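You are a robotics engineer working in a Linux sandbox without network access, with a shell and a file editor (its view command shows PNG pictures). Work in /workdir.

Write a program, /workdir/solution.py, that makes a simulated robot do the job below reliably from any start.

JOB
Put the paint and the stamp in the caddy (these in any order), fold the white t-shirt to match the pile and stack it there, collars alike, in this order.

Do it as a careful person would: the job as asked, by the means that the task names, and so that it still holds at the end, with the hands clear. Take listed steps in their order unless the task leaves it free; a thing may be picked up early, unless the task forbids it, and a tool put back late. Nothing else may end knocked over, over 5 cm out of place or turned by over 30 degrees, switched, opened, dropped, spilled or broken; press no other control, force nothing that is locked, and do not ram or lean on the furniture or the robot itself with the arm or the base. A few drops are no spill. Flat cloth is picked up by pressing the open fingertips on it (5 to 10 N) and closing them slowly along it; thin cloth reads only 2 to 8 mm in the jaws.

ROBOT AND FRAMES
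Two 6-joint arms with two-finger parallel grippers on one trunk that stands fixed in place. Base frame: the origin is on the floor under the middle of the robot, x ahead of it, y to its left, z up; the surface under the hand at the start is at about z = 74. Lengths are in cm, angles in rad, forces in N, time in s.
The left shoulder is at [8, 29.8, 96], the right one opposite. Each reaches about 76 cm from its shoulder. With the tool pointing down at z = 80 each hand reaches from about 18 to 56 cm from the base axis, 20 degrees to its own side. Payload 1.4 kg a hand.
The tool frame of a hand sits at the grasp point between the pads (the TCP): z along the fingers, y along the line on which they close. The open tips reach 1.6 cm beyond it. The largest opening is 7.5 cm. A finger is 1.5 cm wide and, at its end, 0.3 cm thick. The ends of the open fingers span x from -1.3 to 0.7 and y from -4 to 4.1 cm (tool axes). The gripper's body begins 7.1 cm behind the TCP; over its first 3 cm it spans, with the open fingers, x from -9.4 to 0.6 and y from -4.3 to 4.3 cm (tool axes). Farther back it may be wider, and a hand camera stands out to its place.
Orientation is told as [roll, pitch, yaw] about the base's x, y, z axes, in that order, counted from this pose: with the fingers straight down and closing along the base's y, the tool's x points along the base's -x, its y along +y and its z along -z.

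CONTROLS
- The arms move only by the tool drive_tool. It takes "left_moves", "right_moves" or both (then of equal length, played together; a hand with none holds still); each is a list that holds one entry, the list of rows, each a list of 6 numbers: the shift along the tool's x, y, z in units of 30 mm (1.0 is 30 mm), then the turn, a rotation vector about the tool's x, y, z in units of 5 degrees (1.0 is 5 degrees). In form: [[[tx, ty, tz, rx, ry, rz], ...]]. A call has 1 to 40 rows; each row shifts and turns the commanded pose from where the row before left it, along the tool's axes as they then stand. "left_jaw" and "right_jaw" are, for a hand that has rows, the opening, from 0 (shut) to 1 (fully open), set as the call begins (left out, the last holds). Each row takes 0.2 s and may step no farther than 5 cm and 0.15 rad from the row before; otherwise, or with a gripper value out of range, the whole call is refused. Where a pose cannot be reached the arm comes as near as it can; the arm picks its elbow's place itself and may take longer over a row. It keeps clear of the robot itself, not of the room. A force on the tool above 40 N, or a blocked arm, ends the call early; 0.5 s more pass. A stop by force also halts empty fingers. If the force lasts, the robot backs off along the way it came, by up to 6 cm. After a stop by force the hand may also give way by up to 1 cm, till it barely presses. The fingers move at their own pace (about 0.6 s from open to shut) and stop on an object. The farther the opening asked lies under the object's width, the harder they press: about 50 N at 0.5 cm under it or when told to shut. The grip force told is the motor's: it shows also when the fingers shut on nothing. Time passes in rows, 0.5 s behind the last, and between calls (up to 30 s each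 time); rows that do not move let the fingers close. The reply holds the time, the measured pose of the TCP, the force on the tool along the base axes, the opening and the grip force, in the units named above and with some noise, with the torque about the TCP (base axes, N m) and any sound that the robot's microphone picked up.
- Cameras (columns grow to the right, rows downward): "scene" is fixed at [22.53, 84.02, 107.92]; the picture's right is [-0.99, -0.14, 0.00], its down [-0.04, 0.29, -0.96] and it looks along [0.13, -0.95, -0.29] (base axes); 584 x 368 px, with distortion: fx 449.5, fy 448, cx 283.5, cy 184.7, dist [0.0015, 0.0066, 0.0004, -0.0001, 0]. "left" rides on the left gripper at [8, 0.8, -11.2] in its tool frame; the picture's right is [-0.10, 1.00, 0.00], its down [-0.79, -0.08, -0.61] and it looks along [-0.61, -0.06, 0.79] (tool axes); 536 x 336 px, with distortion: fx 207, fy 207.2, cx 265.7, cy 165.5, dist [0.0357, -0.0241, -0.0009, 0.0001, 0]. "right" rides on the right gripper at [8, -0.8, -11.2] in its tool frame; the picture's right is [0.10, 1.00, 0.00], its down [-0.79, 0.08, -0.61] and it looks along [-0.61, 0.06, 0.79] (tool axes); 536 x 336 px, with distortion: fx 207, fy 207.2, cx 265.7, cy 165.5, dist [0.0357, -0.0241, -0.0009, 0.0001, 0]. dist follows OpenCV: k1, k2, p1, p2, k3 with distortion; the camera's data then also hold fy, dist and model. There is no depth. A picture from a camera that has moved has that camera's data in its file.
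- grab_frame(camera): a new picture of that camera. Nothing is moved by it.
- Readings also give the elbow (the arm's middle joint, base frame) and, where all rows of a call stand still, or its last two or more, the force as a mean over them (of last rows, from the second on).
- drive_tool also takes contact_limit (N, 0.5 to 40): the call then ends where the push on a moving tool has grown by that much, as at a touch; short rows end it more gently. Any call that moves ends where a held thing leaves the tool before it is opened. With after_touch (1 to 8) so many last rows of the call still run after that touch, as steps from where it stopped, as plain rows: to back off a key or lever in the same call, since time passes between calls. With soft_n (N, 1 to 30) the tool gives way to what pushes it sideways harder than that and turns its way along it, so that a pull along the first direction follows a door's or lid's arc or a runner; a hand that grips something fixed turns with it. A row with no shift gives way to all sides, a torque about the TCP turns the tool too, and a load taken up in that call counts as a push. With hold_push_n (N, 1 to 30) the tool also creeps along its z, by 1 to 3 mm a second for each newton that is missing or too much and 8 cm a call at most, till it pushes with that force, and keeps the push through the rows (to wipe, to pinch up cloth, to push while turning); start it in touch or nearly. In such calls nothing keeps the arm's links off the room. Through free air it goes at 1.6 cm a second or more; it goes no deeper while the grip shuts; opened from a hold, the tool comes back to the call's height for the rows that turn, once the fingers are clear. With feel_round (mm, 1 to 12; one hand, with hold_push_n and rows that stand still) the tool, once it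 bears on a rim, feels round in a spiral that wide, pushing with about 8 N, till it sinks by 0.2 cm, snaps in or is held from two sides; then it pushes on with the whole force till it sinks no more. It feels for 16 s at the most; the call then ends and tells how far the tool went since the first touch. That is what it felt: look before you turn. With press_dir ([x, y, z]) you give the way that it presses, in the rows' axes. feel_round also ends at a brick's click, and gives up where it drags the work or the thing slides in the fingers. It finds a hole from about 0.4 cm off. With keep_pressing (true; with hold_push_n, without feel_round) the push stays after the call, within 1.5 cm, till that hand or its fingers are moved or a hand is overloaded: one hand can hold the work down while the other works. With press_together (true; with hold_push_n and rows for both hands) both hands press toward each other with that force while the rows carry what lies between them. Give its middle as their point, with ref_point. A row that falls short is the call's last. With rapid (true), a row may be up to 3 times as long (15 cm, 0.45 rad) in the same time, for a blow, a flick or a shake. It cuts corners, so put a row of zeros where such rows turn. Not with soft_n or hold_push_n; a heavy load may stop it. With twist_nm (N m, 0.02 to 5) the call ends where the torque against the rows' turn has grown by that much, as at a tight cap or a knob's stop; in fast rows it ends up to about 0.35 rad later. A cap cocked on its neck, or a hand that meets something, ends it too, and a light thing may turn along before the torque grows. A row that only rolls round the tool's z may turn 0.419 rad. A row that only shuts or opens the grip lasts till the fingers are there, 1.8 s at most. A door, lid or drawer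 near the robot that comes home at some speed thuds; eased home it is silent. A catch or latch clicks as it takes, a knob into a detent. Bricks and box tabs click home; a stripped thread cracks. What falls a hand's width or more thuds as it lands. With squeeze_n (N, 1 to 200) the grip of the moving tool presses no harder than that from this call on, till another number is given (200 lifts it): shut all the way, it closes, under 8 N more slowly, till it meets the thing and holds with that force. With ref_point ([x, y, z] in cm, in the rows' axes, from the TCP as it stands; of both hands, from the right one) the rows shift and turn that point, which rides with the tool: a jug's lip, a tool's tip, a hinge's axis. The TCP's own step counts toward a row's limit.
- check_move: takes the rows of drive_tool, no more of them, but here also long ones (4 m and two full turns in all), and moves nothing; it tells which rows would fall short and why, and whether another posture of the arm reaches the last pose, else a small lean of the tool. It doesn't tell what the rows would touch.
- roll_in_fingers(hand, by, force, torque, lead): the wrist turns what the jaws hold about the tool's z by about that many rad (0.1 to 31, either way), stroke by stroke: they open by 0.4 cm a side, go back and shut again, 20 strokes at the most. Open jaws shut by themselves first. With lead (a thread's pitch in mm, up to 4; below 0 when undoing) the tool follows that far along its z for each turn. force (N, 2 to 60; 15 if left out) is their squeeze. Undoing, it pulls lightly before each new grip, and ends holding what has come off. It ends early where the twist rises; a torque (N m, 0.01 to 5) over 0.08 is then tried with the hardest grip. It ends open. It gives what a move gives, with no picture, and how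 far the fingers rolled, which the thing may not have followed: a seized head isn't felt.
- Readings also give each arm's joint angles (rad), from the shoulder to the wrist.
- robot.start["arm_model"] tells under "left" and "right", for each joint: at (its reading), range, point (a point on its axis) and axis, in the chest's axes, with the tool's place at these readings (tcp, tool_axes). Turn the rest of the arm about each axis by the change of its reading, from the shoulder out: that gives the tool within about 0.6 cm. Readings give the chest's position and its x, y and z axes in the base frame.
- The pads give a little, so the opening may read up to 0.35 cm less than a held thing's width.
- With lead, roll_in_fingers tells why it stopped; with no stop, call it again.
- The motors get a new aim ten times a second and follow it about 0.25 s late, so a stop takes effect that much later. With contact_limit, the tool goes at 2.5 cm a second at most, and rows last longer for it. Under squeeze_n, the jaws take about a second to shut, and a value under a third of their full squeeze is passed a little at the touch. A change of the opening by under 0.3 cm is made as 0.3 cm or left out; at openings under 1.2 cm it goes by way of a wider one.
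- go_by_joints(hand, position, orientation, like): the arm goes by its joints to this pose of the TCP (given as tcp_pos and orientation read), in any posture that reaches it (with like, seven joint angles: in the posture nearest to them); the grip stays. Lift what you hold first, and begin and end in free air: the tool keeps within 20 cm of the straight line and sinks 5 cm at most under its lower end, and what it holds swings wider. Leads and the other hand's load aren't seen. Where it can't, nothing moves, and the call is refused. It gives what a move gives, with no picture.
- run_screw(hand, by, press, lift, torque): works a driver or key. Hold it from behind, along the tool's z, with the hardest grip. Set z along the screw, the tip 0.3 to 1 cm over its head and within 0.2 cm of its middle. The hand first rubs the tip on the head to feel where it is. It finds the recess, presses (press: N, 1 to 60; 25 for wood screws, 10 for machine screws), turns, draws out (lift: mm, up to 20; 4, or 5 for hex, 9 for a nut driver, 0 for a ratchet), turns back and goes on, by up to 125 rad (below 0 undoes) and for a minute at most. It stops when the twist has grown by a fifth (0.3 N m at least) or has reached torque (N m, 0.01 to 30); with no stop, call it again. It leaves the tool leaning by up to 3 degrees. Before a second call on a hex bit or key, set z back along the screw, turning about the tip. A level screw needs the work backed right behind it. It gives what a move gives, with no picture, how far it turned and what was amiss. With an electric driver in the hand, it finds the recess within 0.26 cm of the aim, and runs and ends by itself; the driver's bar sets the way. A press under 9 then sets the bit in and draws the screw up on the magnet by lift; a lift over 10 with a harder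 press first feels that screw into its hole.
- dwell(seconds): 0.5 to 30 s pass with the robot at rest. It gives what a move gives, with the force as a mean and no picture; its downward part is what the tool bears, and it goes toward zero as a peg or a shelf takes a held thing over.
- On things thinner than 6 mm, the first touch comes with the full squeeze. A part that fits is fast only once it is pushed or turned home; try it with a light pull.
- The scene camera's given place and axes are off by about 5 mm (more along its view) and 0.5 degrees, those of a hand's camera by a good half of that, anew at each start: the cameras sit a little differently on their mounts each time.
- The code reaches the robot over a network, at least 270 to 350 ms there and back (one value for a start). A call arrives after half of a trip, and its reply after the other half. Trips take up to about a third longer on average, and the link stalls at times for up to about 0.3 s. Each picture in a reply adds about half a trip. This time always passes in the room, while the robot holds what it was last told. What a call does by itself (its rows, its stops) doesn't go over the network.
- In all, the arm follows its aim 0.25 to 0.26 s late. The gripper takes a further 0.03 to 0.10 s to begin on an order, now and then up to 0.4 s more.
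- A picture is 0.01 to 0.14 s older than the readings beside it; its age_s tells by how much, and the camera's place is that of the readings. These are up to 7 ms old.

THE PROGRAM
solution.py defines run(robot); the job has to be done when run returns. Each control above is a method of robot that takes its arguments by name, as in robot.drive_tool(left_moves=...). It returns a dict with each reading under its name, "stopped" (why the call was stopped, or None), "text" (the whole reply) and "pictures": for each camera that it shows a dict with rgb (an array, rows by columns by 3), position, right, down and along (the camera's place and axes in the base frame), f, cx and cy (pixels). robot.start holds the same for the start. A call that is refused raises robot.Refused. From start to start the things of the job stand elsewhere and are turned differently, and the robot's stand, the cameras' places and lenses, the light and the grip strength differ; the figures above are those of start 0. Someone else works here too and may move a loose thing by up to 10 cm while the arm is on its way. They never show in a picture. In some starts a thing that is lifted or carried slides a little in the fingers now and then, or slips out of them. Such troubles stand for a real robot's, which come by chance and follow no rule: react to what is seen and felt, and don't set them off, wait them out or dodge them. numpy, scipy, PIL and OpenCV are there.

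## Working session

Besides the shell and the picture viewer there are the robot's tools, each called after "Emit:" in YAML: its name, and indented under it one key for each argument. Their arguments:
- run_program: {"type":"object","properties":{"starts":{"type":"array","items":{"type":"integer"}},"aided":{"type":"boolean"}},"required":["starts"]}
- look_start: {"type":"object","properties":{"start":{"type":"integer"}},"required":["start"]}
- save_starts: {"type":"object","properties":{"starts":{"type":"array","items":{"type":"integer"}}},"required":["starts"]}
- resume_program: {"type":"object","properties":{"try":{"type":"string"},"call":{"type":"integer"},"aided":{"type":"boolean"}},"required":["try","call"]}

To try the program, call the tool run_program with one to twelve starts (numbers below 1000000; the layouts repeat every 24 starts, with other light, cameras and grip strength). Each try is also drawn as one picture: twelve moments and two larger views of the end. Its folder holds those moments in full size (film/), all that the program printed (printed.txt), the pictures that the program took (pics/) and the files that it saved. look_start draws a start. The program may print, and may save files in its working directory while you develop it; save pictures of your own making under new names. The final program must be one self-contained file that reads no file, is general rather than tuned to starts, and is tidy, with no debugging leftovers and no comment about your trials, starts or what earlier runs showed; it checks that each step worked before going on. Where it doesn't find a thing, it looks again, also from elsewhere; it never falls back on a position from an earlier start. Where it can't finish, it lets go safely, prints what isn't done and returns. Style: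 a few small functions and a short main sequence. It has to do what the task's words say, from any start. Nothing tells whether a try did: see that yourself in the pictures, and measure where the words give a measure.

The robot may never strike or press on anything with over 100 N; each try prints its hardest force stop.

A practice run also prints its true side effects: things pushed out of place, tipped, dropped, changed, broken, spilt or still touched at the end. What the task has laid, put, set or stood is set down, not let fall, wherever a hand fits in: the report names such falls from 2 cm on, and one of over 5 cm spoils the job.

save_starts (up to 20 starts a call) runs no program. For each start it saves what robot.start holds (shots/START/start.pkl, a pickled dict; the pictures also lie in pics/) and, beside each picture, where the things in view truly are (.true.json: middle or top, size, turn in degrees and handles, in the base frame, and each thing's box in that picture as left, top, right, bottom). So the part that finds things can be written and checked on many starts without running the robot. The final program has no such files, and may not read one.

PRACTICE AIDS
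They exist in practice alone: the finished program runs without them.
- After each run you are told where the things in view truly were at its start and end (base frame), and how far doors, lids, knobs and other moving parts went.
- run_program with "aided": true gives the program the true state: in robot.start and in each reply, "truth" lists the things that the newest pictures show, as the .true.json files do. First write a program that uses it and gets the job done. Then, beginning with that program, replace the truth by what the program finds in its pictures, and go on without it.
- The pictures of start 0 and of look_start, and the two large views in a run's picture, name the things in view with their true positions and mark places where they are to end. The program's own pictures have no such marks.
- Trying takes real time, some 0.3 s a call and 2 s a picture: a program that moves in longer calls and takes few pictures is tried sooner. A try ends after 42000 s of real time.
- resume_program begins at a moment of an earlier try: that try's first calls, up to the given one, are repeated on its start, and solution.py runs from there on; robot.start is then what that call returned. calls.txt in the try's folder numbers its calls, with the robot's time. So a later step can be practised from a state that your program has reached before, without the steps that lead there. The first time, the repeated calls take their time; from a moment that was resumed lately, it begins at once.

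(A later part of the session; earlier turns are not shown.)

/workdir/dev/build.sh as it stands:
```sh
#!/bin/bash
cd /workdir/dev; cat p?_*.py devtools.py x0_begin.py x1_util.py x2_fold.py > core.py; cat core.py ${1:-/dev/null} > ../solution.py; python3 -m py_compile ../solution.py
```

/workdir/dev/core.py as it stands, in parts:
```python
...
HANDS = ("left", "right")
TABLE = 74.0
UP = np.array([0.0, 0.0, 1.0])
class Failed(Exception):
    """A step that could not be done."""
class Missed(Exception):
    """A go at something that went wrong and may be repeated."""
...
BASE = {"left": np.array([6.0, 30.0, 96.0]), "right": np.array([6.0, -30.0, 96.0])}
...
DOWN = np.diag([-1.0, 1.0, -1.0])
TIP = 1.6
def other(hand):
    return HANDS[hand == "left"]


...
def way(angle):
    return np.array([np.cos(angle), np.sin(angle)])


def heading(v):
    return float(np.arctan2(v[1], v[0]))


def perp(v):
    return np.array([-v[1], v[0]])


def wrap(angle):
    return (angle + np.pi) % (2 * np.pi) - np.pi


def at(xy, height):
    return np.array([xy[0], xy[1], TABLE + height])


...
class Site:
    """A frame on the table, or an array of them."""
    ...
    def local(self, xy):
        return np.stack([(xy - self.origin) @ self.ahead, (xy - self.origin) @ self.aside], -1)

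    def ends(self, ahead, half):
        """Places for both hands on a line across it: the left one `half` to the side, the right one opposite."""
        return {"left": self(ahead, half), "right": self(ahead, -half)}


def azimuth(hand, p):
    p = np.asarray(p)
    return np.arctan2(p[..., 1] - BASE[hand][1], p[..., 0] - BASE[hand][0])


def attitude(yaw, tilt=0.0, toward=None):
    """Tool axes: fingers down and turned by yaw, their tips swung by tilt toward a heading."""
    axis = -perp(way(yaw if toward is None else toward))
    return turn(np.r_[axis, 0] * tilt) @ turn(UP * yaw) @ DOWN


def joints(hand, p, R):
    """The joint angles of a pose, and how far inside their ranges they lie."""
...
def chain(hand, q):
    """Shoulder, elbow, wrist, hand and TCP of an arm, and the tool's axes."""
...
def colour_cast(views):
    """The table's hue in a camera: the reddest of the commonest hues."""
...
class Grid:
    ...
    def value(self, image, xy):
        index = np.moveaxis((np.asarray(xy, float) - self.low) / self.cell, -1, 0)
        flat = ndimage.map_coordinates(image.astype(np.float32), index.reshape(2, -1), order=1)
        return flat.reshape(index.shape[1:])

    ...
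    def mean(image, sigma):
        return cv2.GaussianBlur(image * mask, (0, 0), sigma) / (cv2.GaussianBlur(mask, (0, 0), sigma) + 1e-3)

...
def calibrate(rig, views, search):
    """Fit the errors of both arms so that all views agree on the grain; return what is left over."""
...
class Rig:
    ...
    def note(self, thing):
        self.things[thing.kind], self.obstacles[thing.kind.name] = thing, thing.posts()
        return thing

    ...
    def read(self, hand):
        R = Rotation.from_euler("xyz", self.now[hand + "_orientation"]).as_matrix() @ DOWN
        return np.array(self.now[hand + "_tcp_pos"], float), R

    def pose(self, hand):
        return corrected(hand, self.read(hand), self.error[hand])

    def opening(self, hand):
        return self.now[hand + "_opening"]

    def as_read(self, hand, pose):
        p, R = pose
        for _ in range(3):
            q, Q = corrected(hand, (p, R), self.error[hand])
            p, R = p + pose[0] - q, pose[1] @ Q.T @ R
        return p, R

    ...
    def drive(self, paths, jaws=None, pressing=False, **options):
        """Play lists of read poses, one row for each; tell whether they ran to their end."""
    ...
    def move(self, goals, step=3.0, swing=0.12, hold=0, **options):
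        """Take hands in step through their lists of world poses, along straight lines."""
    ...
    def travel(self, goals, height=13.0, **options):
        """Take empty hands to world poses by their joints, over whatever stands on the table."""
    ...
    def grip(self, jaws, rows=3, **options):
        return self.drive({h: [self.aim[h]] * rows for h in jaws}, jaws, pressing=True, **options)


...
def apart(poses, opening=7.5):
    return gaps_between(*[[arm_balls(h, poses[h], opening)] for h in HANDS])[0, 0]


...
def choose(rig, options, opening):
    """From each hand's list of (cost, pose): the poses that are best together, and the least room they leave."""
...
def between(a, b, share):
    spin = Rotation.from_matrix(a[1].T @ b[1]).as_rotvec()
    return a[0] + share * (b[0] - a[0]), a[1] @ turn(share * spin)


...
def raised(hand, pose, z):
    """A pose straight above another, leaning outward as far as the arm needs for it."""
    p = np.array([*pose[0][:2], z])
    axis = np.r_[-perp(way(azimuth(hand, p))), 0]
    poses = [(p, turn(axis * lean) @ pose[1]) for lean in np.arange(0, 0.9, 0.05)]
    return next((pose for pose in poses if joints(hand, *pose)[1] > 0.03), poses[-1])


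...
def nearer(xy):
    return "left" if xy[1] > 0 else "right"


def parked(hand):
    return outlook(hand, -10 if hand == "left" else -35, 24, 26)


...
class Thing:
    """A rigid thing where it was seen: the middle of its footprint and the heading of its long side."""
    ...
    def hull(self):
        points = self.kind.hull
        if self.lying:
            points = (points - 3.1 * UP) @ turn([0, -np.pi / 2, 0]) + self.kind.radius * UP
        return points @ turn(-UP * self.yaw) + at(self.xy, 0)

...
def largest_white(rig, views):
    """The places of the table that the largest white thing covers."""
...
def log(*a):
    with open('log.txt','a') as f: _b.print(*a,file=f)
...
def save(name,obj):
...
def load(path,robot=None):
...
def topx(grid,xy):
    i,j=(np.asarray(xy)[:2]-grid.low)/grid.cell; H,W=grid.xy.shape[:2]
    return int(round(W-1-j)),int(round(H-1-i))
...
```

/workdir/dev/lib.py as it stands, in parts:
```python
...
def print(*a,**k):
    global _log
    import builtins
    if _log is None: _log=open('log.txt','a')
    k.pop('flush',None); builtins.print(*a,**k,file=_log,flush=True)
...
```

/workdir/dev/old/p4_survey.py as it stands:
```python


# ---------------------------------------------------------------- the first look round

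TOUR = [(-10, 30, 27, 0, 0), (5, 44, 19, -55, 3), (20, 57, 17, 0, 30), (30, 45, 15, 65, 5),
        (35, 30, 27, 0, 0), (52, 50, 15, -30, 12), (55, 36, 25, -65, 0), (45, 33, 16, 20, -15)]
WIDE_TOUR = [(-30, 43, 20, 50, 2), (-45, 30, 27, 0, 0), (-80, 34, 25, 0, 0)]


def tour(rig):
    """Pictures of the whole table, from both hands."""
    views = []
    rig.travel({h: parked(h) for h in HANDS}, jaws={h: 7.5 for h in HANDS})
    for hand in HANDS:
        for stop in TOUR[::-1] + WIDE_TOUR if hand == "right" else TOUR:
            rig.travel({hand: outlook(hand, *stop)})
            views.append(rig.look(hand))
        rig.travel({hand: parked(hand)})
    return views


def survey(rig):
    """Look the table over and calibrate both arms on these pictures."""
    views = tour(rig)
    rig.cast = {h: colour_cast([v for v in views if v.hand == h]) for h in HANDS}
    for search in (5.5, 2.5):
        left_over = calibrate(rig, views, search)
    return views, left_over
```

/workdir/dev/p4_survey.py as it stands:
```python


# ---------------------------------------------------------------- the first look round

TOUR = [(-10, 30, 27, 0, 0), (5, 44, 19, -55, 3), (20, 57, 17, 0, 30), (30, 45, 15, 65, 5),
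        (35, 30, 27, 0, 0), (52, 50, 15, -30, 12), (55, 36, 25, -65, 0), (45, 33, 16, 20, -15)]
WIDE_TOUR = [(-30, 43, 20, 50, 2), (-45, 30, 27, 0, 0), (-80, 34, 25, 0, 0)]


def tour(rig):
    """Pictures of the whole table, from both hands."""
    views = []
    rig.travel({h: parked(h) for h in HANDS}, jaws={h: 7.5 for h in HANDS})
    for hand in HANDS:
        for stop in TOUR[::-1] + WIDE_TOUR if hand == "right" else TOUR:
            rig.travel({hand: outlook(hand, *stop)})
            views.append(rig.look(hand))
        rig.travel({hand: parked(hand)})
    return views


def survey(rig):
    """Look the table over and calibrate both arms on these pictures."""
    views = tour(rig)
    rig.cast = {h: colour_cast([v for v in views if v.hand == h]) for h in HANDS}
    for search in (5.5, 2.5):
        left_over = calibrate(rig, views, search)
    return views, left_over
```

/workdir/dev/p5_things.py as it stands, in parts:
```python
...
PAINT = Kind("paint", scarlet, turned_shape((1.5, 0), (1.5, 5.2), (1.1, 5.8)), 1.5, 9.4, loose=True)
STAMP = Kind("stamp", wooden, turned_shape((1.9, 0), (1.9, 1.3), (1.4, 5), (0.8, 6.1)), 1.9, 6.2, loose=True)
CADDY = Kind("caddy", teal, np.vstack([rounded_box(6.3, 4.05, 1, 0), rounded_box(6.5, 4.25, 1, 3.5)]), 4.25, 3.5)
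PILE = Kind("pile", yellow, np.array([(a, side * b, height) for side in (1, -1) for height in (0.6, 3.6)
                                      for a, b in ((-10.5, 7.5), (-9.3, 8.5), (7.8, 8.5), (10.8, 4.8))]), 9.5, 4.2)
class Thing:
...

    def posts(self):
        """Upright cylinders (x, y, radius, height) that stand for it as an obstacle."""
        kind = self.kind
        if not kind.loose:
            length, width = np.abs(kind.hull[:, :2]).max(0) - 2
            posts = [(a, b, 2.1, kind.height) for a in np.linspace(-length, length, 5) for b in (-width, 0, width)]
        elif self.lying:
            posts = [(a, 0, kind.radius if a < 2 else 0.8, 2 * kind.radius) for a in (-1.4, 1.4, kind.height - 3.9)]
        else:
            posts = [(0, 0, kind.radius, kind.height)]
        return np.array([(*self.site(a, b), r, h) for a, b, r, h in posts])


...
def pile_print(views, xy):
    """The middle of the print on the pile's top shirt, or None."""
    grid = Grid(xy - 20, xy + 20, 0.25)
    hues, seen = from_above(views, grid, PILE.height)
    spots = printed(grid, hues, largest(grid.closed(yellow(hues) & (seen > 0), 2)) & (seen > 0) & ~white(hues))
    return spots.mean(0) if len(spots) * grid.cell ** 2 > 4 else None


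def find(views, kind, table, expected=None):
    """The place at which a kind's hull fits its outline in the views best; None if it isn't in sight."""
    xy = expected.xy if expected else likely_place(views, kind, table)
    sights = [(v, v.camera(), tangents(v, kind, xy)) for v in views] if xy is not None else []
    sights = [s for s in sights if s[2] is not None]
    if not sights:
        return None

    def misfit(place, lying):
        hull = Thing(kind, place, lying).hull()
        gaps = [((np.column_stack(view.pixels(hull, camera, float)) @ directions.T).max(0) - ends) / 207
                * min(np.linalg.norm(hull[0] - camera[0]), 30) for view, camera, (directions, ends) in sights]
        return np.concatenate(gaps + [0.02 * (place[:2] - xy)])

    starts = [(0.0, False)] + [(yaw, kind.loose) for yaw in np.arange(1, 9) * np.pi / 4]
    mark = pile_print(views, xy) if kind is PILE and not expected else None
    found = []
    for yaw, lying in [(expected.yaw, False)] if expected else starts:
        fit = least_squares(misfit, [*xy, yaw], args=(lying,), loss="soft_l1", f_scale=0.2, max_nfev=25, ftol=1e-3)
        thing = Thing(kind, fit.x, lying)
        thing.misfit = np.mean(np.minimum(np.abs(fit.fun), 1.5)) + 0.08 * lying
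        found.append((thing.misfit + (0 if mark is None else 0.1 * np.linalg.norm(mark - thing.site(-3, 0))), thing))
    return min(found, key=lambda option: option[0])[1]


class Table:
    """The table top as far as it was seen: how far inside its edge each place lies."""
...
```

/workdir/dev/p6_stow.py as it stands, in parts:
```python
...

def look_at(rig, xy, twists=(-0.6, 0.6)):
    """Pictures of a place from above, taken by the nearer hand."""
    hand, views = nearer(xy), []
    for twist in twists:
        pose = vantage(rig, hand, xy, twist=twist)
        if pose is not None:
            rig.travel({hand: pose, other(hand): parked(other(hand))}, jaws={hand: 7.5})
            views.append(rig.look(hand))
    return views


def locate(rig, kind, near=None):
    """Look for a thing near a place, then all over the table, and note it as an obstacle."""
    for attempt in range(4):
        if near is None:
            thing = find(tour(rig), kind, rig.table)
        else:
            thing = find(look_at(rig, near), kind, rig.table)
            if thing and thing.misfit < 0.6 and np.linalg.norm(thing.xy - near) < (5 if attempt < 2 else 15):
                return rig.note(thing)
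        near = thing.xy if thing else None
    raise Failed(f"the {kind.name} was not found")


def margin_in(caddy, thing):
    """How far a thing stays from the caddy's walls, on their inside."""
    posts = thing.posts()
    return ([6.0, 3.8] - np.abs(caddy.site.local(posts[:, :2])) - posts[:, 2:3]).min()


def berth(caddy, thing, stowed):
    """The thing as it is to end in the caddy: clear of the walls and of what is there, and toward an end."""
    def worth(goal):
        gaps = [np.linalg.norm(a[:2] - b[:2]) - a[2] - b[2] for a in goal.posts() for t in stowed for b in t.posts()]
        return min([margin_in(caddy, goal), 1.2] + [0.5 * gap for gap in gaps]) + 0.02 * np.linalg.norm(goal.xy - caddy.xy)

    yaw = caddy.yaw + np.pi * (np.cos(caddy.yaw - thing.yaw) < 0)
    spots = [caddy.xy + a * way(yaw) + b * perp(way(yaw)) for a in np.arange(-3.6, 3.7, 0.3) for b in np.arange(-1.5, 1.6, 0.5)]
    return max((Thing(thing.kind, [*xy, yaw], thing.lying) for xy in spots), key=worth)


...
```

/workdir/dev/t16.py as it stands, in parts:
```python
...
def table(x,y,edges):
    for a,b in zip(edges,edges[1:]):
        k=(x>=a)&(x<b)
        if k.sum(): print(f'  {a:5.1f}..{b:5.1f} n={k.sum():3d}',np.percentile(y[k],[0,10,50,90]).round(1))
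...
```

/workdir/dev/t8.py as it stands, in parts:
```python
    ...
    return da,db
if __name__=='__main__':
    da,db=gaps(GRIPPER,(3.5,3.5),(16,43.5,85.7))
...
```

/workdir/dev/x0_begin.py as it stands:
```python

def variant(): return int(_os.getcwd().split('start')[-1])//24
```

```bash
cd /workdir/dev; cp p?_*.py old/; python3 - <<'E'
import re
def sub(f,a,b,n=1):
    s=open(f).read(); assert s.count(a)>=1,(f,a); open(f,'w').write(s.replace(a,b) if n==0 else s.replace(a,b,n))
# --- things
sub('p5_things.py','''        found.append((thing.misfit + (0 if mark is None else 0.1 * np.linalg.norm(mark - thing.site(-3, 0))), thing))
    return min(found, key=lambda option: option[0])[1]
''','''        if kind is PILE and not expected and (mark is None or thing.site.local(mark)[0] > -1):
            thing.misfit += 1
        found.append(thing)
    return min(found, key=lambda thing: thing.misfit)
''')
sub('p5_things.py','''    """The middle of the print on the pile's top shirt, or None."""''','''    """The middle of the print on the pile's top shirt, which lies toward the end without the collar; or None."""''')
sub('p5_things.py','''    def posts(self):''','''    def near(self, goal, distance, angle):
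        return np.linalg.norm(self.xy - goal.xy) < distance and abs(wrap(self.yaw - goal.yaw)) < angle

    def posts(self):''')
sub('p6_stow.py','''def look_at(rig, xy, twists=(-0.6, 0.6)):''','''def look_at(rig, xy, twists=(-0.6, 0.6)):''')
sub('p6_stow.py','''            thing = find(look_at(rig, near), kind, rig.table)
''','''            thing = find(look_at(rig, near, (-0.6, 0.6) if attempt % 2 == 0 else (-1.3, 0, 1.3)), kind, rig.table)
''')
sub('p6_stow.py','''def margin_in(caddy, thing):''','''def take_stock(rig):
    """Calibrate the arms, find the things on the table, and return where the shirt lies."""
    views = survey(rig)
    rig.table = Table(views)
    for kind in (CADDY, STAMP, PAINT, PILE):
        thing = find(views, kind, rig.table)
        if thing and thing.misfit < 0.6 and kind is not PILE:
            rig.note(thing)
        else:
            locate(rig, kind, thing and thing.xy)
    heap = largest_white(rig, views)
    rig.obstacles["shirt"] = np.array([(*xy, 1.5, 6) for xy in heap[::20]])
    return heap.mean(0)


def margin_in(caddy, thing):''')
sub('p6_stow.py','''        return min([margin_in(caddy, goal), 1.2] + [0.5 * gap for gap in gaps]) + 0.02 * np.linalg.norm(goal.xy - caddy.xy)
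''','''        return min([margin_in(caddy, goal), 1.2] + [0.5 * gap for gap in gaps]) + 0.02 * (goal.xy - caddy.xy) @ end

    base = BASE[nearer(caddy.xy)][:2]
    end = caddy.site.ahead * np.sign(caddy.site.ahead @ (base - caddy.xy if thing.kind is STAMP else caddy.xy - base))
''')
sub('p6_stow.py','''    end = caddy.site.ahead * np.sign(caddy.site.ahead @ (base - caddy.xy if thing.kind is STAMP else caddy.xy - base))

''','''    end = caddy.site.ahead * np.sign(caddy.site.ahead @ (base - caddy.xy if thing.kind is STAMP else caddy.xy - base))
''')
sub('p6_stow.py','''clear of the walls and of what is there, and toward an end."""''','''clear of the walls and of what is there, the low stamp at the near end."""''')
sub('p4_survey.py','''    views = tour(rig)
    rig.cast = {h: colour_cast([v for v in views if v.hand == h]) for h in HANDS}
    for search in (5.5, 2.5):
        left_over = calibrate(rig, views, search)
    return views, left_over
''','''    for widest in (5.5, 8.0, 11.0):
        views = tour(rig)
        rig.cast = {h: colour_cast([v for v in views if v.hand == h]) for h in HANDS}
        calibrate(rig, views, widest)
        if calibrate(rig, views, 2.5) < 0.6:
            return views
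    raise Failed("the arms could not be calibrated")
''')
E
grep -h "left over" ../runs/*/log.txt | sort -k3 -n | awk '{print $3}' | sed -n '1p;$p'
cat > p7_cloth.py <<'E'


# ---------------------------------------------------------------- handling cloth

STIFFNESS = np.array([9000.0, 9000.0, 3000.0])


def tips_at(xy, height, R):
    """The pose that has the lowest point of the shut fingertips at a height over a place."""
    return at(xy, height + 0.8 * abs(R[2, 0])) - R @ [-0.3, 0, TIP], R


def tips(rig, hand):
    p, R = rig.pose(hand)
    return p + R @ [-0.3, 0, TIP] - (TABLE + 0.8 * abs(R[2, 0])) * UP


def ground(rig, xy):
    """The height of what lies under a place: the pile or the table."""
    return PILE.height * (np.abs(rig.things[PILE].site.local(xy)) < [11.3, 9.3]).all()


def pressed(hand, pose, force):
    """The aim at which the soft joints push straight down with a force at a read pose."""
    q = joints(hand, *pose)[0]
    links, R = chain(hand, q)
    levers = (pose[0] - links[:3])[:, :2] @ way(q[0])
    bent, bent_axes = chain(hand, q + np.r_[0, force * levers / STIFFNESS, 0, 0])
    return pose[0] + bent[-1] - links[-1], bent_axes @ R.T @ pose[1]


def pinch_options(rig, hand, xy, yaw, leeway):
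    """Cost and pose of pinches with level fingertips at a yaw or, less gladly, its opposite, give or take a leeway."""
    options = []
    for off, back in product(np.linspace(-leeway, leeway, 1 + 2 * int(leeway / 0.24)), (0, np.pi)):
        twist = abs(wrap(yaw + back + off - azimuth(hand, xy)))
        options += [(0.01 * twist + 0.04 * (back + abs(off) + abs(tilt - 0.3)),
                     tips_at(xy, ground(rig, xy) + 2, attitude(yaw + back + off, tilt)))
                    for tilt in np.arange(-0.48, 0.85, 0.12) if twist < 2.2]
    return options


def plan_corners(rig, corners, hands=HANDS):
    """For each hand the place and tool axes of the best pinch at corners (place, heading), and the room that it leaves."""
    plans = []
    for order in permutations(hands, len(corners)):
        options = {h: pinch_options(rig, h, xy, easier_yaw(h, xy, xy, yaw, 0)[0], 1.0) for h, (xy, yaw) in zip(order, corners)}
        poses, room = choose(rig, options, 4.0)
        plans.append(({h: (xy, poses[h][1]) for h, (xy, yaw) in zip(order, corners)}, room))
    return max(plans, key=lambda plan: plan[1])


def plan_line(rig, places, goals, yaw):
    """The same for a line with a place for each hand, with the wrists set for carrying it to goals."""
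    turned = bearing_of(goals) - bearing_of(places)
    poses, room = choose(rig, {h: pinch_options(rig, h, xy, easier_yaw(h, xy, goals[h], yaw, turned)[0], 0.3)
                               for h, xy in places.items()}, 4.5)
    return {h: (xy, poses[h][1]) for h, xy in places.items()}, room


def bearing_of(places):
    """The heading of the line from the right hand's place to the left one's, counted from straight across."""
    line = places["left"] - places["right"]
    return np.arctan2(-line[..., 0], line[..., 1])


def easier_yaw(hand, start, end, yaw, turned):
    """Of a yaw and its opposite, the one that twists a wrist less on a way along which it is turned; and how much."""
    change = turned - azimuth(hand, end) + azimuth(hand, start)
    midway = wrap(2 * (yaw - azimuth(hand, start)) + change) / 2
    return azimuth(hand, start) + midway - change / 2, abs(midway) + abs(change) / 2


def expect(rig, places, within):
    for hand, place in places.items():
        if np.linalg.norm(tips(rig, hand) - place) > within:
            raise Missed(f"the {hand} hand fell short")


def press_on(rig, spots, width, force=6.0):
    """Set open fingertips down; spots hold a place and tool axes for each hand."""
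    def poses(height):
        return {h: tips_at(xy, ground(rig, xy) + height, R) for h, (xy, R) in spots.items()}

    idle = {h: parked(h) for h in HANDS if h not in spots and not holding(rig, h)}
    rig.travel(poses(3.5) | idle, jaws={h: width for h in spots})
    expect(rig, {h: [*xy, ground(rig, xy) + 3.5] for h, (xy, R) in spots.items()}, 2.5)
    rig.move({h: [pose] for h, pose in poses(2).items()}, step=2.5)
    touch = {h: rig.as_read(h, pose) for h, pose in poses(0).items()}
    rig.drive({h: [between(rig.aim[h], p, 0.5), p] + [pressed(h, p, force * k / 3) for k in (1, 2, 3)]
               for h, p in touch.items()}, pressing=True)


def pinch(rig, spots, width=3.5):
    """Press open fingertips on cloth, shut them and lift a little; a hand that comes up empty presses again, harder."""
    for force in (6.0, 9.0):
        press_on(rig, spots, width, force)
        rig.grip({h: 0 for h in spots}, rows=1)
        rig.move({h: [tips_at(xy, ground(rig, xy) + 2.5, R)] for h, (xy, R) in spots.items()}, step=1.2,
                 jaws={h: 0 for h in spots})
        spots = {h: spot for h, spot in spots.items() if not holding(rig, h)}
        if not spots:
            return
    raise Missed("a pinch is empty")


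def holding(rig, hand):
    return 0.1 < rig.opening(hand) < 2.0


def span(rig):
    return np.linalg.norm(tips(rig, "left") - tips(rig, "right"))


def twist_of(hand, pose):
    """How far a tool is turned about its own axis from its arm's heading."""
    across = perp(way(azimuth(hand, pose[0]))) @ (pose[1] @ DOWN)[:2]
    return float(np.arctan2(across[0], across[1]))


def carrying_options(hand, point, twist, lean):
    """Cost and pose of ways to have the fingertips at a point (x, y, height), leaning outward as wished."""
    bearing = azimuth(hand, point)
    return [(0.03 * abs(tilt - lean), tips_at(point, point[2], attitude(bearing + twist, tilt, bearing)))
            for tilt in np.arange(-0.6, 1.9, 0.1)]


def sweep(rig, paths, yaws=None, lean=0.3, step=3.5, within=5.0, **options):
    """Carry what the hands hold along paths of (x, y, height), in step, turning them to some yaws on the way."""
    paths = {h: np.vstack([tips(rig, h), path]) for h, path in paths.items()}
    lengths = np.max([np.linalg.norm(np.diff(path, axis=0), axis=1) for path in paths.values()], 0)
    marks = np.r_[0, np.cumsum(lengths)]
    first = {h: twist_of(h, rig.pose(h)) for h in paths}
    last = {h: np.clip(wrap(yaws[h] - azimuth(h, paths[h][-1])) if yaws else first[h], -1.8, 1.8) for h in paths}
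    stops = []
    for s in np.concatenate([np.linspace(a, b, 2 + int((b - a) / 12))[1:] for a, b in zip(marks, marks[1:])]):
        poses, room = choose(rig, {h: carrying_options(h, [np.interp(s, marks, c) for c in path.T],
                                                       first[h] + s / marks[-1] * (last[h] - first[h]), lean)
                                   for h, path in paths.items()}, 2.0)
        stops.append(poses)
        if room < 0.03: log('   stop', room, len(poses) > 1 and apart(poses), *[p[0] for p in poses.values()]) #DEV
    rig.move({h: [poses[h] for poses in stops] for h in paths}, step=step, swing=0.14, **options)
    expect(rig, {h: path[-1] for h, path in paths.items()}, within)
    if not all(holding(rig, h) for h in paths):
        raise Missed("the cloth has slipped out")


def lay(rig, site, half, path, yaws=None, **options):
    """Carry the line of cloth between the hands till it lies across a site, and along a path of (ahead, height) there."""
    now = {h: tips(rig, h) for h in HANDS}
    first, turned = bearing_of(now), bearing_of(site.ends(0, half)) - bearing_of(now)
    start, goal = (now["left"] + now["right"]) / 2, np.r_[site(path[0][0], 0), path[0][1]]
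    stops = []
    for share in np.linspace(0, 1, 2 + int(max(abs(turned) / 0.4, np.linalg.norm(goal - start) / 15)))[1:]:
        middle = start + [share, share, share ** 0.5 if goal[2] > start[2] else share] * (goal - start)
        width = span(rig) / 2 + share ** 0.5 * (abs(half) - span(rig) / 2)
        stops.append((Site(middle[:2], first + share * turned).ends(0, width), middle[2]))
    stops += [(site.ends(ahead, half), height) for ahead, height in path[1:]]
    yaws = yaws or {h: twist_of(h, rig.pose(h)) + azimuth(h, now[h]) + turned for h in HANDS}
    sweep(rig, {h: [(*places[h], height) for places, height in stops] for h in HANDS}, yaws, pressing=True, **options)


def let_go(rig, hands, width=3.5):
    rig.grip({h: width for h in hands}, rows=1, squeeze_n=200)
    rig.move({h: [raised(h, rig.pose(h), min(rig.pose(h)[0][2] + rise, TABLE + 50)) for rise in (2, 8)] for h in hands})
E
```

```text
0.11818604713792509
0.21232439268398556
```

```bash
cd /workdir/dev; cat > p9_plan.py <<'E'


# ---------------------------------------------------------------- choosing where to work

def off_shelf(xy):
    x, y = xy[..., 0] - 16, abs(xy[..., 1]) - 43.5
    return np.hypot(np.maximum(x, 0), np.maximum(y, 0)) + np.minimum(np.maximum(x, y), 0)


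class Space:
    """By how many cm places on the table are free, or within the reach of a hand."""

    def __init__(self, rig, without=(), also=()):
        self.grid, self.inside = rig.table.grid, rig.table.inside
        posts = np.vstack([p for name, p in rig.obstacles.items() if name not in without] + [t.posts() for t in also])
        distance, nearest = cKDTree(posts[:, :2]).query(self.grid.xy)
        self.clear = distance - posts[nearest, 2]
        self.open = np.minimum.reduce([self.inside, self.clear - 1, off_shelf(self.grid.xy) - 2])

    def free(self, xy):
        return self.grid.value(self.open + 30, xy) - 30

    def reach(self, hand, xy, height=0.0, yaw=None):
        """For fingertips at a height; a pinch whose yaw is set can't lean as far outward."""
        radius, farthest = np.linalg.norm(xy - BASE[hand][:2], axis=-1), np.interp(height, [0, 8, 45, 60], [64, 72, 71, 61])
        if yaw is not None:
            farthest = np.minimum(farthest, 55 + 18 * abs(np.cos(yaw - azimuth(hand, xy))))
        margins = [farthest - radius, radius - 18, off_shelf(xy) - 7]
        return np.minimum.reduce(margins + [self.grid.value(self.clear, xy) - 5] * (height < 12))

    def both(self, places, height=0.0, yaw=None):
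        """For both hands at once, whose arms, seen from above, have to stay apart."""
        left, right = ([BASE[h][:2] + share * (places[h] - BASE[h][:2]) for share in (0.4, 0.6, 0.8, 1)] for h in HANDS)
        return np.min([np.linalg.norm(a - b, axis=-1) - 8 for a in left for b in right]
                      + [20 * (2.0 - abs(bearing_of(places)))] + [self.reach(h, places[h], height, yaw) for h in HANDS], 0)

    def either_way(self, a, b, yaw=None):
        """For a pinch at two places, by whichever hands do it better."""
        return np.maximum(*[self.both(dict(zip(HANDS, pair)), 0, yaw) for pair in ((a, b), (b, a))])

    def best(self, margins, angles=np.arange(36) * np.pi / 18, cost=lambda sites: 0):
        """The site that leaves the widest margins, and how tight it is (over 1: too tight somewhere)."""
        x, y, angle = np.meshgrid(np.arange(10, 78, 2.0), np.arange(-74, 62, 2.0), angles)
        sites = Site(np.column_stack([x.ravel(), y.ravel()]), angle.ravel())
        tightness = np.exp(-np.clip(margins(sites), -60, 60) / 2.5).sum(0) + cost(sites)
        k = np.argmin(tightness)
        self.least = np.array(margins(Site(sites.origin[k:k + 1], sites.angle[k:k + 1])))[:, 0] #DEV
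        return Site(sites.origin[k], sites.angle[k]), tightness[k]


def route(space, thing, goal):
    """The stop from which a thing slides on to a goal in a straight line, clear of everything else."""
    stops, posts = space.grid.xy[::4, ::4].reshape(-1, 2), thing.posts()
    costs = 0.02 * np.linalg.norm(stops - goal.xy, axis=1)
    for end in (thing.xy, goal.xy):
        places = end + np.linspace(0, 1, 9)[:, None, None] * (stops - end)
        overlap = (posts[:, 2] - space.free(places[..., None, :] + posts[:, :2] - thing.xy)).max(-1)
        costs = costs + np.linalg.norm(stops - end, axis=1) * (1 + 0.5 * np.maximum(overlap, 0).mean(0))
    return stops[np.argmin(costs)]


TRAIL = 36.0


def trail_site(rig, hand):
    """Where one hand can draw the hanging shirt out along the table, and the other pinch its tail."""
    space, picker = Space(rig), other(hand)
    return space.best(lambda s: [space.reach(hand, s(0, 0), 56), space.reach(hand, s(TRAIL, 0), 20)]
                      + [space.both({hand: s(TRAIL, 0), picker: s(a, 0)}, 20) - 6 for a in (4, 12)]
                      + [space.reach(picker, s(a, 0)) - 3 for a in (2, 12)]
                      + [space.free(s(a, b)) for a, b in ((-3, 0), (10, 10), (10, -10), (TRAIL, 8), (TRAIL, -8))])[0]


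class Drape:
    """A way to lay cloth out behind the line between the hands; its outline and the next pinches count from that line."""

    def __init__(self, width, length, outline, pinches=(), yaw=None):
        self.width, self.length, self.pinches, self.yaw = width, length, pinches, yaw
        self.outline = [(a, side * b) for a, b in outline for side in (1, -1)]
        self.path = [(-length - 6, length + 4), (4 - length, length - 6), (-5, 3), (0, 1)]

    def margins(self, space, s, side):
        """Side is 1 if the left hand is on the left of the way that the hands go, else -1."""
        yaw = None if self.yaw is None else s.angle + self.yaw
        return ([space.both(s.ends(a, side * self.width / 2), height) for a, height in (self.path[0], (0, 0))]
                + [space.free(s(*point)) for point in self.outline + [(-self.length - 5, -10), (-self.length - 5, 10)]]
                + [space.either_way(s(*a), s(*b), yaw) for a, b in self.pinches])

    def site(self, space, side):
        return space.best(lambda s: self.margins(space, s, side))


CREASE = 20.7
BY_DIAGONAL = Drape(49, 31, [(0, 26), (-15, 20), (-31, 13), (-15, 5)], [((0, 25), (-30, -12)), ((0, -25), (-30, 12))])
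BY_SLEEVES = Drape(46, 34, [(0, 24), (-9, 21), (-20, 16), (-33, 16), (5, 6), (-15, 5)], [((-12, 14), (-12, -14))], 0)
BY_MIDDLE = Drape(29, 21, [(0, 16), (-3, 20), (-12, 24), (-21, 16), (-11, 6)])

# The last fold: the hands hold the halved shirt along a line beside its middle, and go (outward, height) over the pile.
FOLD_LINE = 7.3
ZIGZAG = [(-1, 32), (-21, 10), (-12, 8), (-4, 3), (0, 1)]


class Stacking:
    """How the shirt gets on the pile: on which side it is held (1: its left), and which hand has the collar end (1: left)."""

    def __init__(self, side, collar):
        self.side, self.collar, self.half = side, collar, -10.0 * side * collar

    def rim(self, pile):
        """The frame, facing outward, of the line on the pile at which the hands end."""
        return Site(pile(-0.5, 7.0 * self.side), pile.angle + self.side * np.pi / 2)

    def line(self, crease):
        """The places of the hands on a shirt that was halved at a site."""
        return {h: crease(-11 - 10 * k * self.collar, -FOLD_LINE * self.side) for h, k in zip(HANDS, (1, -1))}

    def place_pile(self, space, pile):
        """Choose the nearest place for the pile at which both hands get over it."""
        def margins(s):
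            return ([space.both(self.rim(s).ends(a, self.half), PILE.height + z) for a, z in (ZIGZAG[0], ZIGZAG[1], ZIGZAG[-1])]
                    + [space.free(s(a, b)) + 1 for a in (-11, 11) for b in (-9, 9)] + [space.reach("right", s.origin) - 4])

        site, tightness = space.best(margins, [pile.yaw], lambda s: 0.1 * np.linalg.norm(s.origin - pile.xy, axis=1))
        self.pile = Thing(PILE, [*site.origin, pile.yaw])
        return tightness

    def place_shirt(self, space, side):
        """Choose where to halve the shirt, so that the hands can take it from there to the pile."""
        def margins(s):
            line, goals = self.line(s), self.rim(self.pile.site).ends(0, self.half)
            twists = [easier_yaw(h, line[h], goals[h], s.angle + np.pi / 2, bearing_of(goals) - bearing_of(line))[1] for h in HANDS]
            return BY_MIDDLE.margins(space, s, side) + [space.both(line, 0, s.angle + np.pi / 2), 10 * (2.3 - np.maximum(*twists))]

        self.crease, tightness = space.best(margins)
        return tightness


def plan_stacking(rig, side):
    """The best way to the pile for a shirt that is halved with the left hand on one side or the other."""
    pile, space, plans = rig.things[PILE], Space(rig, without=["pile"]), []
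    for plan in (Stacking(*signs) for signs in product((1, -1), repeat=2)):
        tightness = plan.place_pile(space, pile)
        stop = route(space, pile, plan.pile)
        passed = [Thing(PILE, [*xy, pile.yaw]) for xy in np.linspace([pile.xy, stop], [stop, plan.pile.xy], 5).reshape(-1, 2)]
        plan.dev = [tightness, space.least.min()] #DEV
        free = Space(rig, also=passed)
        plans.append((tightness + plan.place_shirt(free, side), plan))
        plan.dev += [plans[-1][0] - tightness, free.least.min(), free.least.argmin(), stop] #DEV
    rig.dev = plans #DEV
    return min(plans, key=lambda option: option[0])[1]
E
./build.sh; cat > t18.py <<'E'
from core import *
import sys,glob,time
def prep(path):
    rig,views=load(path); rig.things={}; rig.obstacles={}; rig.table=Table(views); rig.mounts={}
    for k in (PILE,CADDY): 
        t=find(views,k,rig.table); rig.note(t)
    heap=largest_white(rig,views)
    return rig,heap
out={}
for f in sorted(glob.glob('/workdir/runs/009_*/survey.pkl'))+['/workdir/runs/013_start16/survey.pkl']+glob.glob('/workdir/runs/025_*/survey.pkl')[:1]:
    n=int(f.split('start')[1].split('/')[0])%24; rig,heap=prep(f); p=rig.things[PILE]
    if n in(3,22) and np.cos(p.yaw+0.9)<0: rig.note(Thing(PILE,[*p.xy,p.yaw+np.pi]))
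    p=rig.things[PILE]; print(n,p.xy,np.degrees(wrap(p.yaw)).round(),p.misfit,rig.things[CADDY].xy,flush=True); out[n]=(rig,heap)
save('scenes',out)
E
time python3 t18.py
```

```text
0 [ 44.64 -33.44] 23.0 0.3248945388132228 [37.86 33.63]
1 [ 51.5  -59.14] 17.0 0.2652087065800466 [46.12 12.64]
12 [ 37.94 -27.95] -21.0 0.4126009875065692 [42.65 38.76]
17 [ 45.98 -43.29] 31.0 0.3285157543107834 [23.4  14.81]
18 [ 46.6  -21.76] -14.0 0.4306208258430873 [41.56 23.87]
19 [ 46.71 -20.82] 17.0 0.40380697832607754 [43.46 32.59]
21 [  9.66 -64.44] -35.0 0.39534017004177546 [ 58.93 -25.86]
22 [ 15.54 -57.89] -36.0 0.4633113787493276 [42.21 -7.1 ]
3 [  5.19 -55.37] -66.0 inf [60.94 -6.85]
4 [ 52.84 -40.15] 34.0 0.29061403223397597 [55.89 10.38]
5 [  6.61 -52.39] -42.0 1.3830152707349914 [ 50.45 -20.54]
7 [ 19.15 -48.55] -60.0 0.4809634053137021 [ 65.74 -27.8 ]
16 [ 42.83 -45.5 ] 13.0 0.3894969966942145 [37.48 33.78]
23 [ 44.44 -45.32] -3.0 0.30950717859028226 [54.02 14.4 ]
real	0m27.398s
user	0m25.093s
sys	0m1.198s
```

```bash
cd /workdir/dev; cat > t19.py <<'E'
from core import *
import sys,time
S=load('scenes.pkl'); tiles=[]
def pic(rig):
    g=rig.table.grid; im=np.where((rig.table.inside>0)[...,None],255,200).astype('u1').repeat(3,2)[::-1,::-1].copy()
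    im=cv2.resize(im,None,fx=1.5,fy=1.5); px=lambda p:tuple(int(1.5*v) for v in topx(g,p))
    cv2.rectangle(im,px((16,43.5)),px((-15,-43.5)),(60,60,60),-1)
    def poly(pts,c,t=1): cv2.polylines(im,[cv2.convexHull(np.array([px(p) for p in pts]))],True,c,t)
    for k,c in((PILE,(0,180,200)),(CADDY,(160,130,0))): poly(rig.things[k].hull(),c,2)
    return im,px,poly
if __name__=='__main__':
  for n in map(int,sys.argv[1:]):
    rig,heap=S[n]; rig.obstacles.pop('caddy'); t0=time.time()
    for side in(1,-1):
        im,px,poly=pic(rig); sp=Space(rig)
        d,td=BY_DIAGONAL.site(sp,side); ld=sp.least; s,ts=BY_SLEEVES.site(sp,side); ls=sp.least
        poly([s(*p) for p in BY_SLEEVES.outline],(180,180,180))
        plan=plan_stacking(rig,-side)
        poly(plan.pile.hull(),(0,180,200)); c=plan.crease; poly([c(*p) for p in BY_MIDDLE.outline],(0,0,0))
        for P in(plan.line(c),plan.rim(plan.pile.site).ends(0,plan.half),c.ends(0,-side*14)):
            for h,col in zip(HANDS,((255,0,0),(0,0,255))): cv2.circle(im,px(P[h]),3,col,-1)
        cv2.circle(im,px(plan.dev[-1]),3,(0,180,200),-1)
        ex=[]
        for a,z in ZIGZAG:
            P=plan.rim(plan.pile.site).ends(a,plan.half); L=plan.line(c); G=plan.rim(plan.pile.site).ends(0,plan.half); tr=bearing_of(G)-bearing_of(L)
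            poses,room=choose(rig,{h:carrying_options(h,[*P[h],z+4.2],np.clip(wrap(easier_yaw(h,L[h],G[h],c.angle+np.pi/2,tr)[0]+tr-azimuth(h,P[h])),-1.8,1.8),0.1) for h in HANDS},2.0); ex.append((round(room,2),round(apart(poses,2.0),1)))
        print(f'{n} s{side}: diag {td:.1f} ({ld.min():.0f}@{ld.argmin()}) sleeves {ts:.1f} ({ls.min():.0f}@{ls.argmin()}) stack side {plan.side} collar {plan.collar} move {np.linalg.norm(plan.pile.xy-rig.things[PILE].xy):.0f}',np.round(plan.dev[:5],1),'all',np.round([p[0] for p in rig.dev],1),'pinch',round(plan_line(rig,L,G,c.angle+np.pi/2)[1],2),np.array(ex).T.tolist(),flush=True)
        cv2.putText(im,f'{n} {side}',(5,20),0,.7,(0,0,255),2); cv2.imwrite(f'/tmp/pl_{n:02d}_{side}.png',im)
    print(time.time()-t0)
E
cat > mont2.py <<'E'
import cv2,glob,sys,numpy as np
F=sorted(glob.glob(sys.argv[1])); n=int(sys.argv[2]); T=[cv2.imread(f) for f in F]; T+=[0*T[0]]*(-len(T)%n)
im=np.vstack([np.hstack(T[i:i+n]) for i in range(0,len(T),n)]); s=float(sys.argv[3]) if len(sys.argv)>3 else 1
cv2.imwrite('/workdir/dev/v.png',cv2.resize(im,None,fx=s,fy=s,interpolation=cv2.INTER_AREA))
E
rm -f /tmp/pl_*; export OMP_NUM_THREADS=1; python3 t19.py 0 1 12 17 18 19 4 > /tmp/a.txt 2>&1 & python3 t19.py 21 22 3 5 7 16 23 > /tmp/b.txt 2>&1; wait; cat /tmp/a.txt /tmp/b.txt; python3 mont2.py '/tmp/pl_*' 6 0.7
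```

```text
Traceback (most recent call last):
  File "/workdir/dev/t19.py", line 18, in <module>
    plan=plan_stacking(rig,-side)
  File "/workdir/dev/core.py", line 1410, in plan_stacking
    pile, space, plans = rig.things[PILE], Space(rig, without=["pile"]), []
                                           ~~~~~^^^^^^^^^^^^^^^^^^^^^^^
  File "/workdir/dev/core.py", line 1285, in __init__
    posts = np.vstack([p for name, p in rig.obstacles.items() if name not in without] + [t.posts() for t in also])
ValueError: need at least one array to concatenate
Traceback (most recent call last):
  File "/workdir/dev/t19.py", line 18, in <module>
    plan=plan_stacking(rig,-side)
  File "/workdir/dev/core.py", line 1410, in plan_stacking
    pile, space, plans = rig.things[PILE], Space(rig, without=["pile"]), []
                                           ~~~~~^^^^^^^^^^^^^^^^^^^^^^^
  File "/workdir/dev/core.py", line 1285, in __init__
    posts = np.vstack([p for name, p in rig.obstacles.items() if name not in without] + [t.posts() for t in also])
ValueError: need at least one array to concatenateTraceback (most recent call last):
  File "/workdir/dev/mont2.py", line 2, in <module>
    F=sorted(glob.glob(sys.argv[1])); n=int(sys.argv[2]); T=[cv2.imread(f) for f in F]; T+=[0*T[0]]*(-len(T)%n)
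                                                                                              ~^^^
IndexError: list index out of range
```

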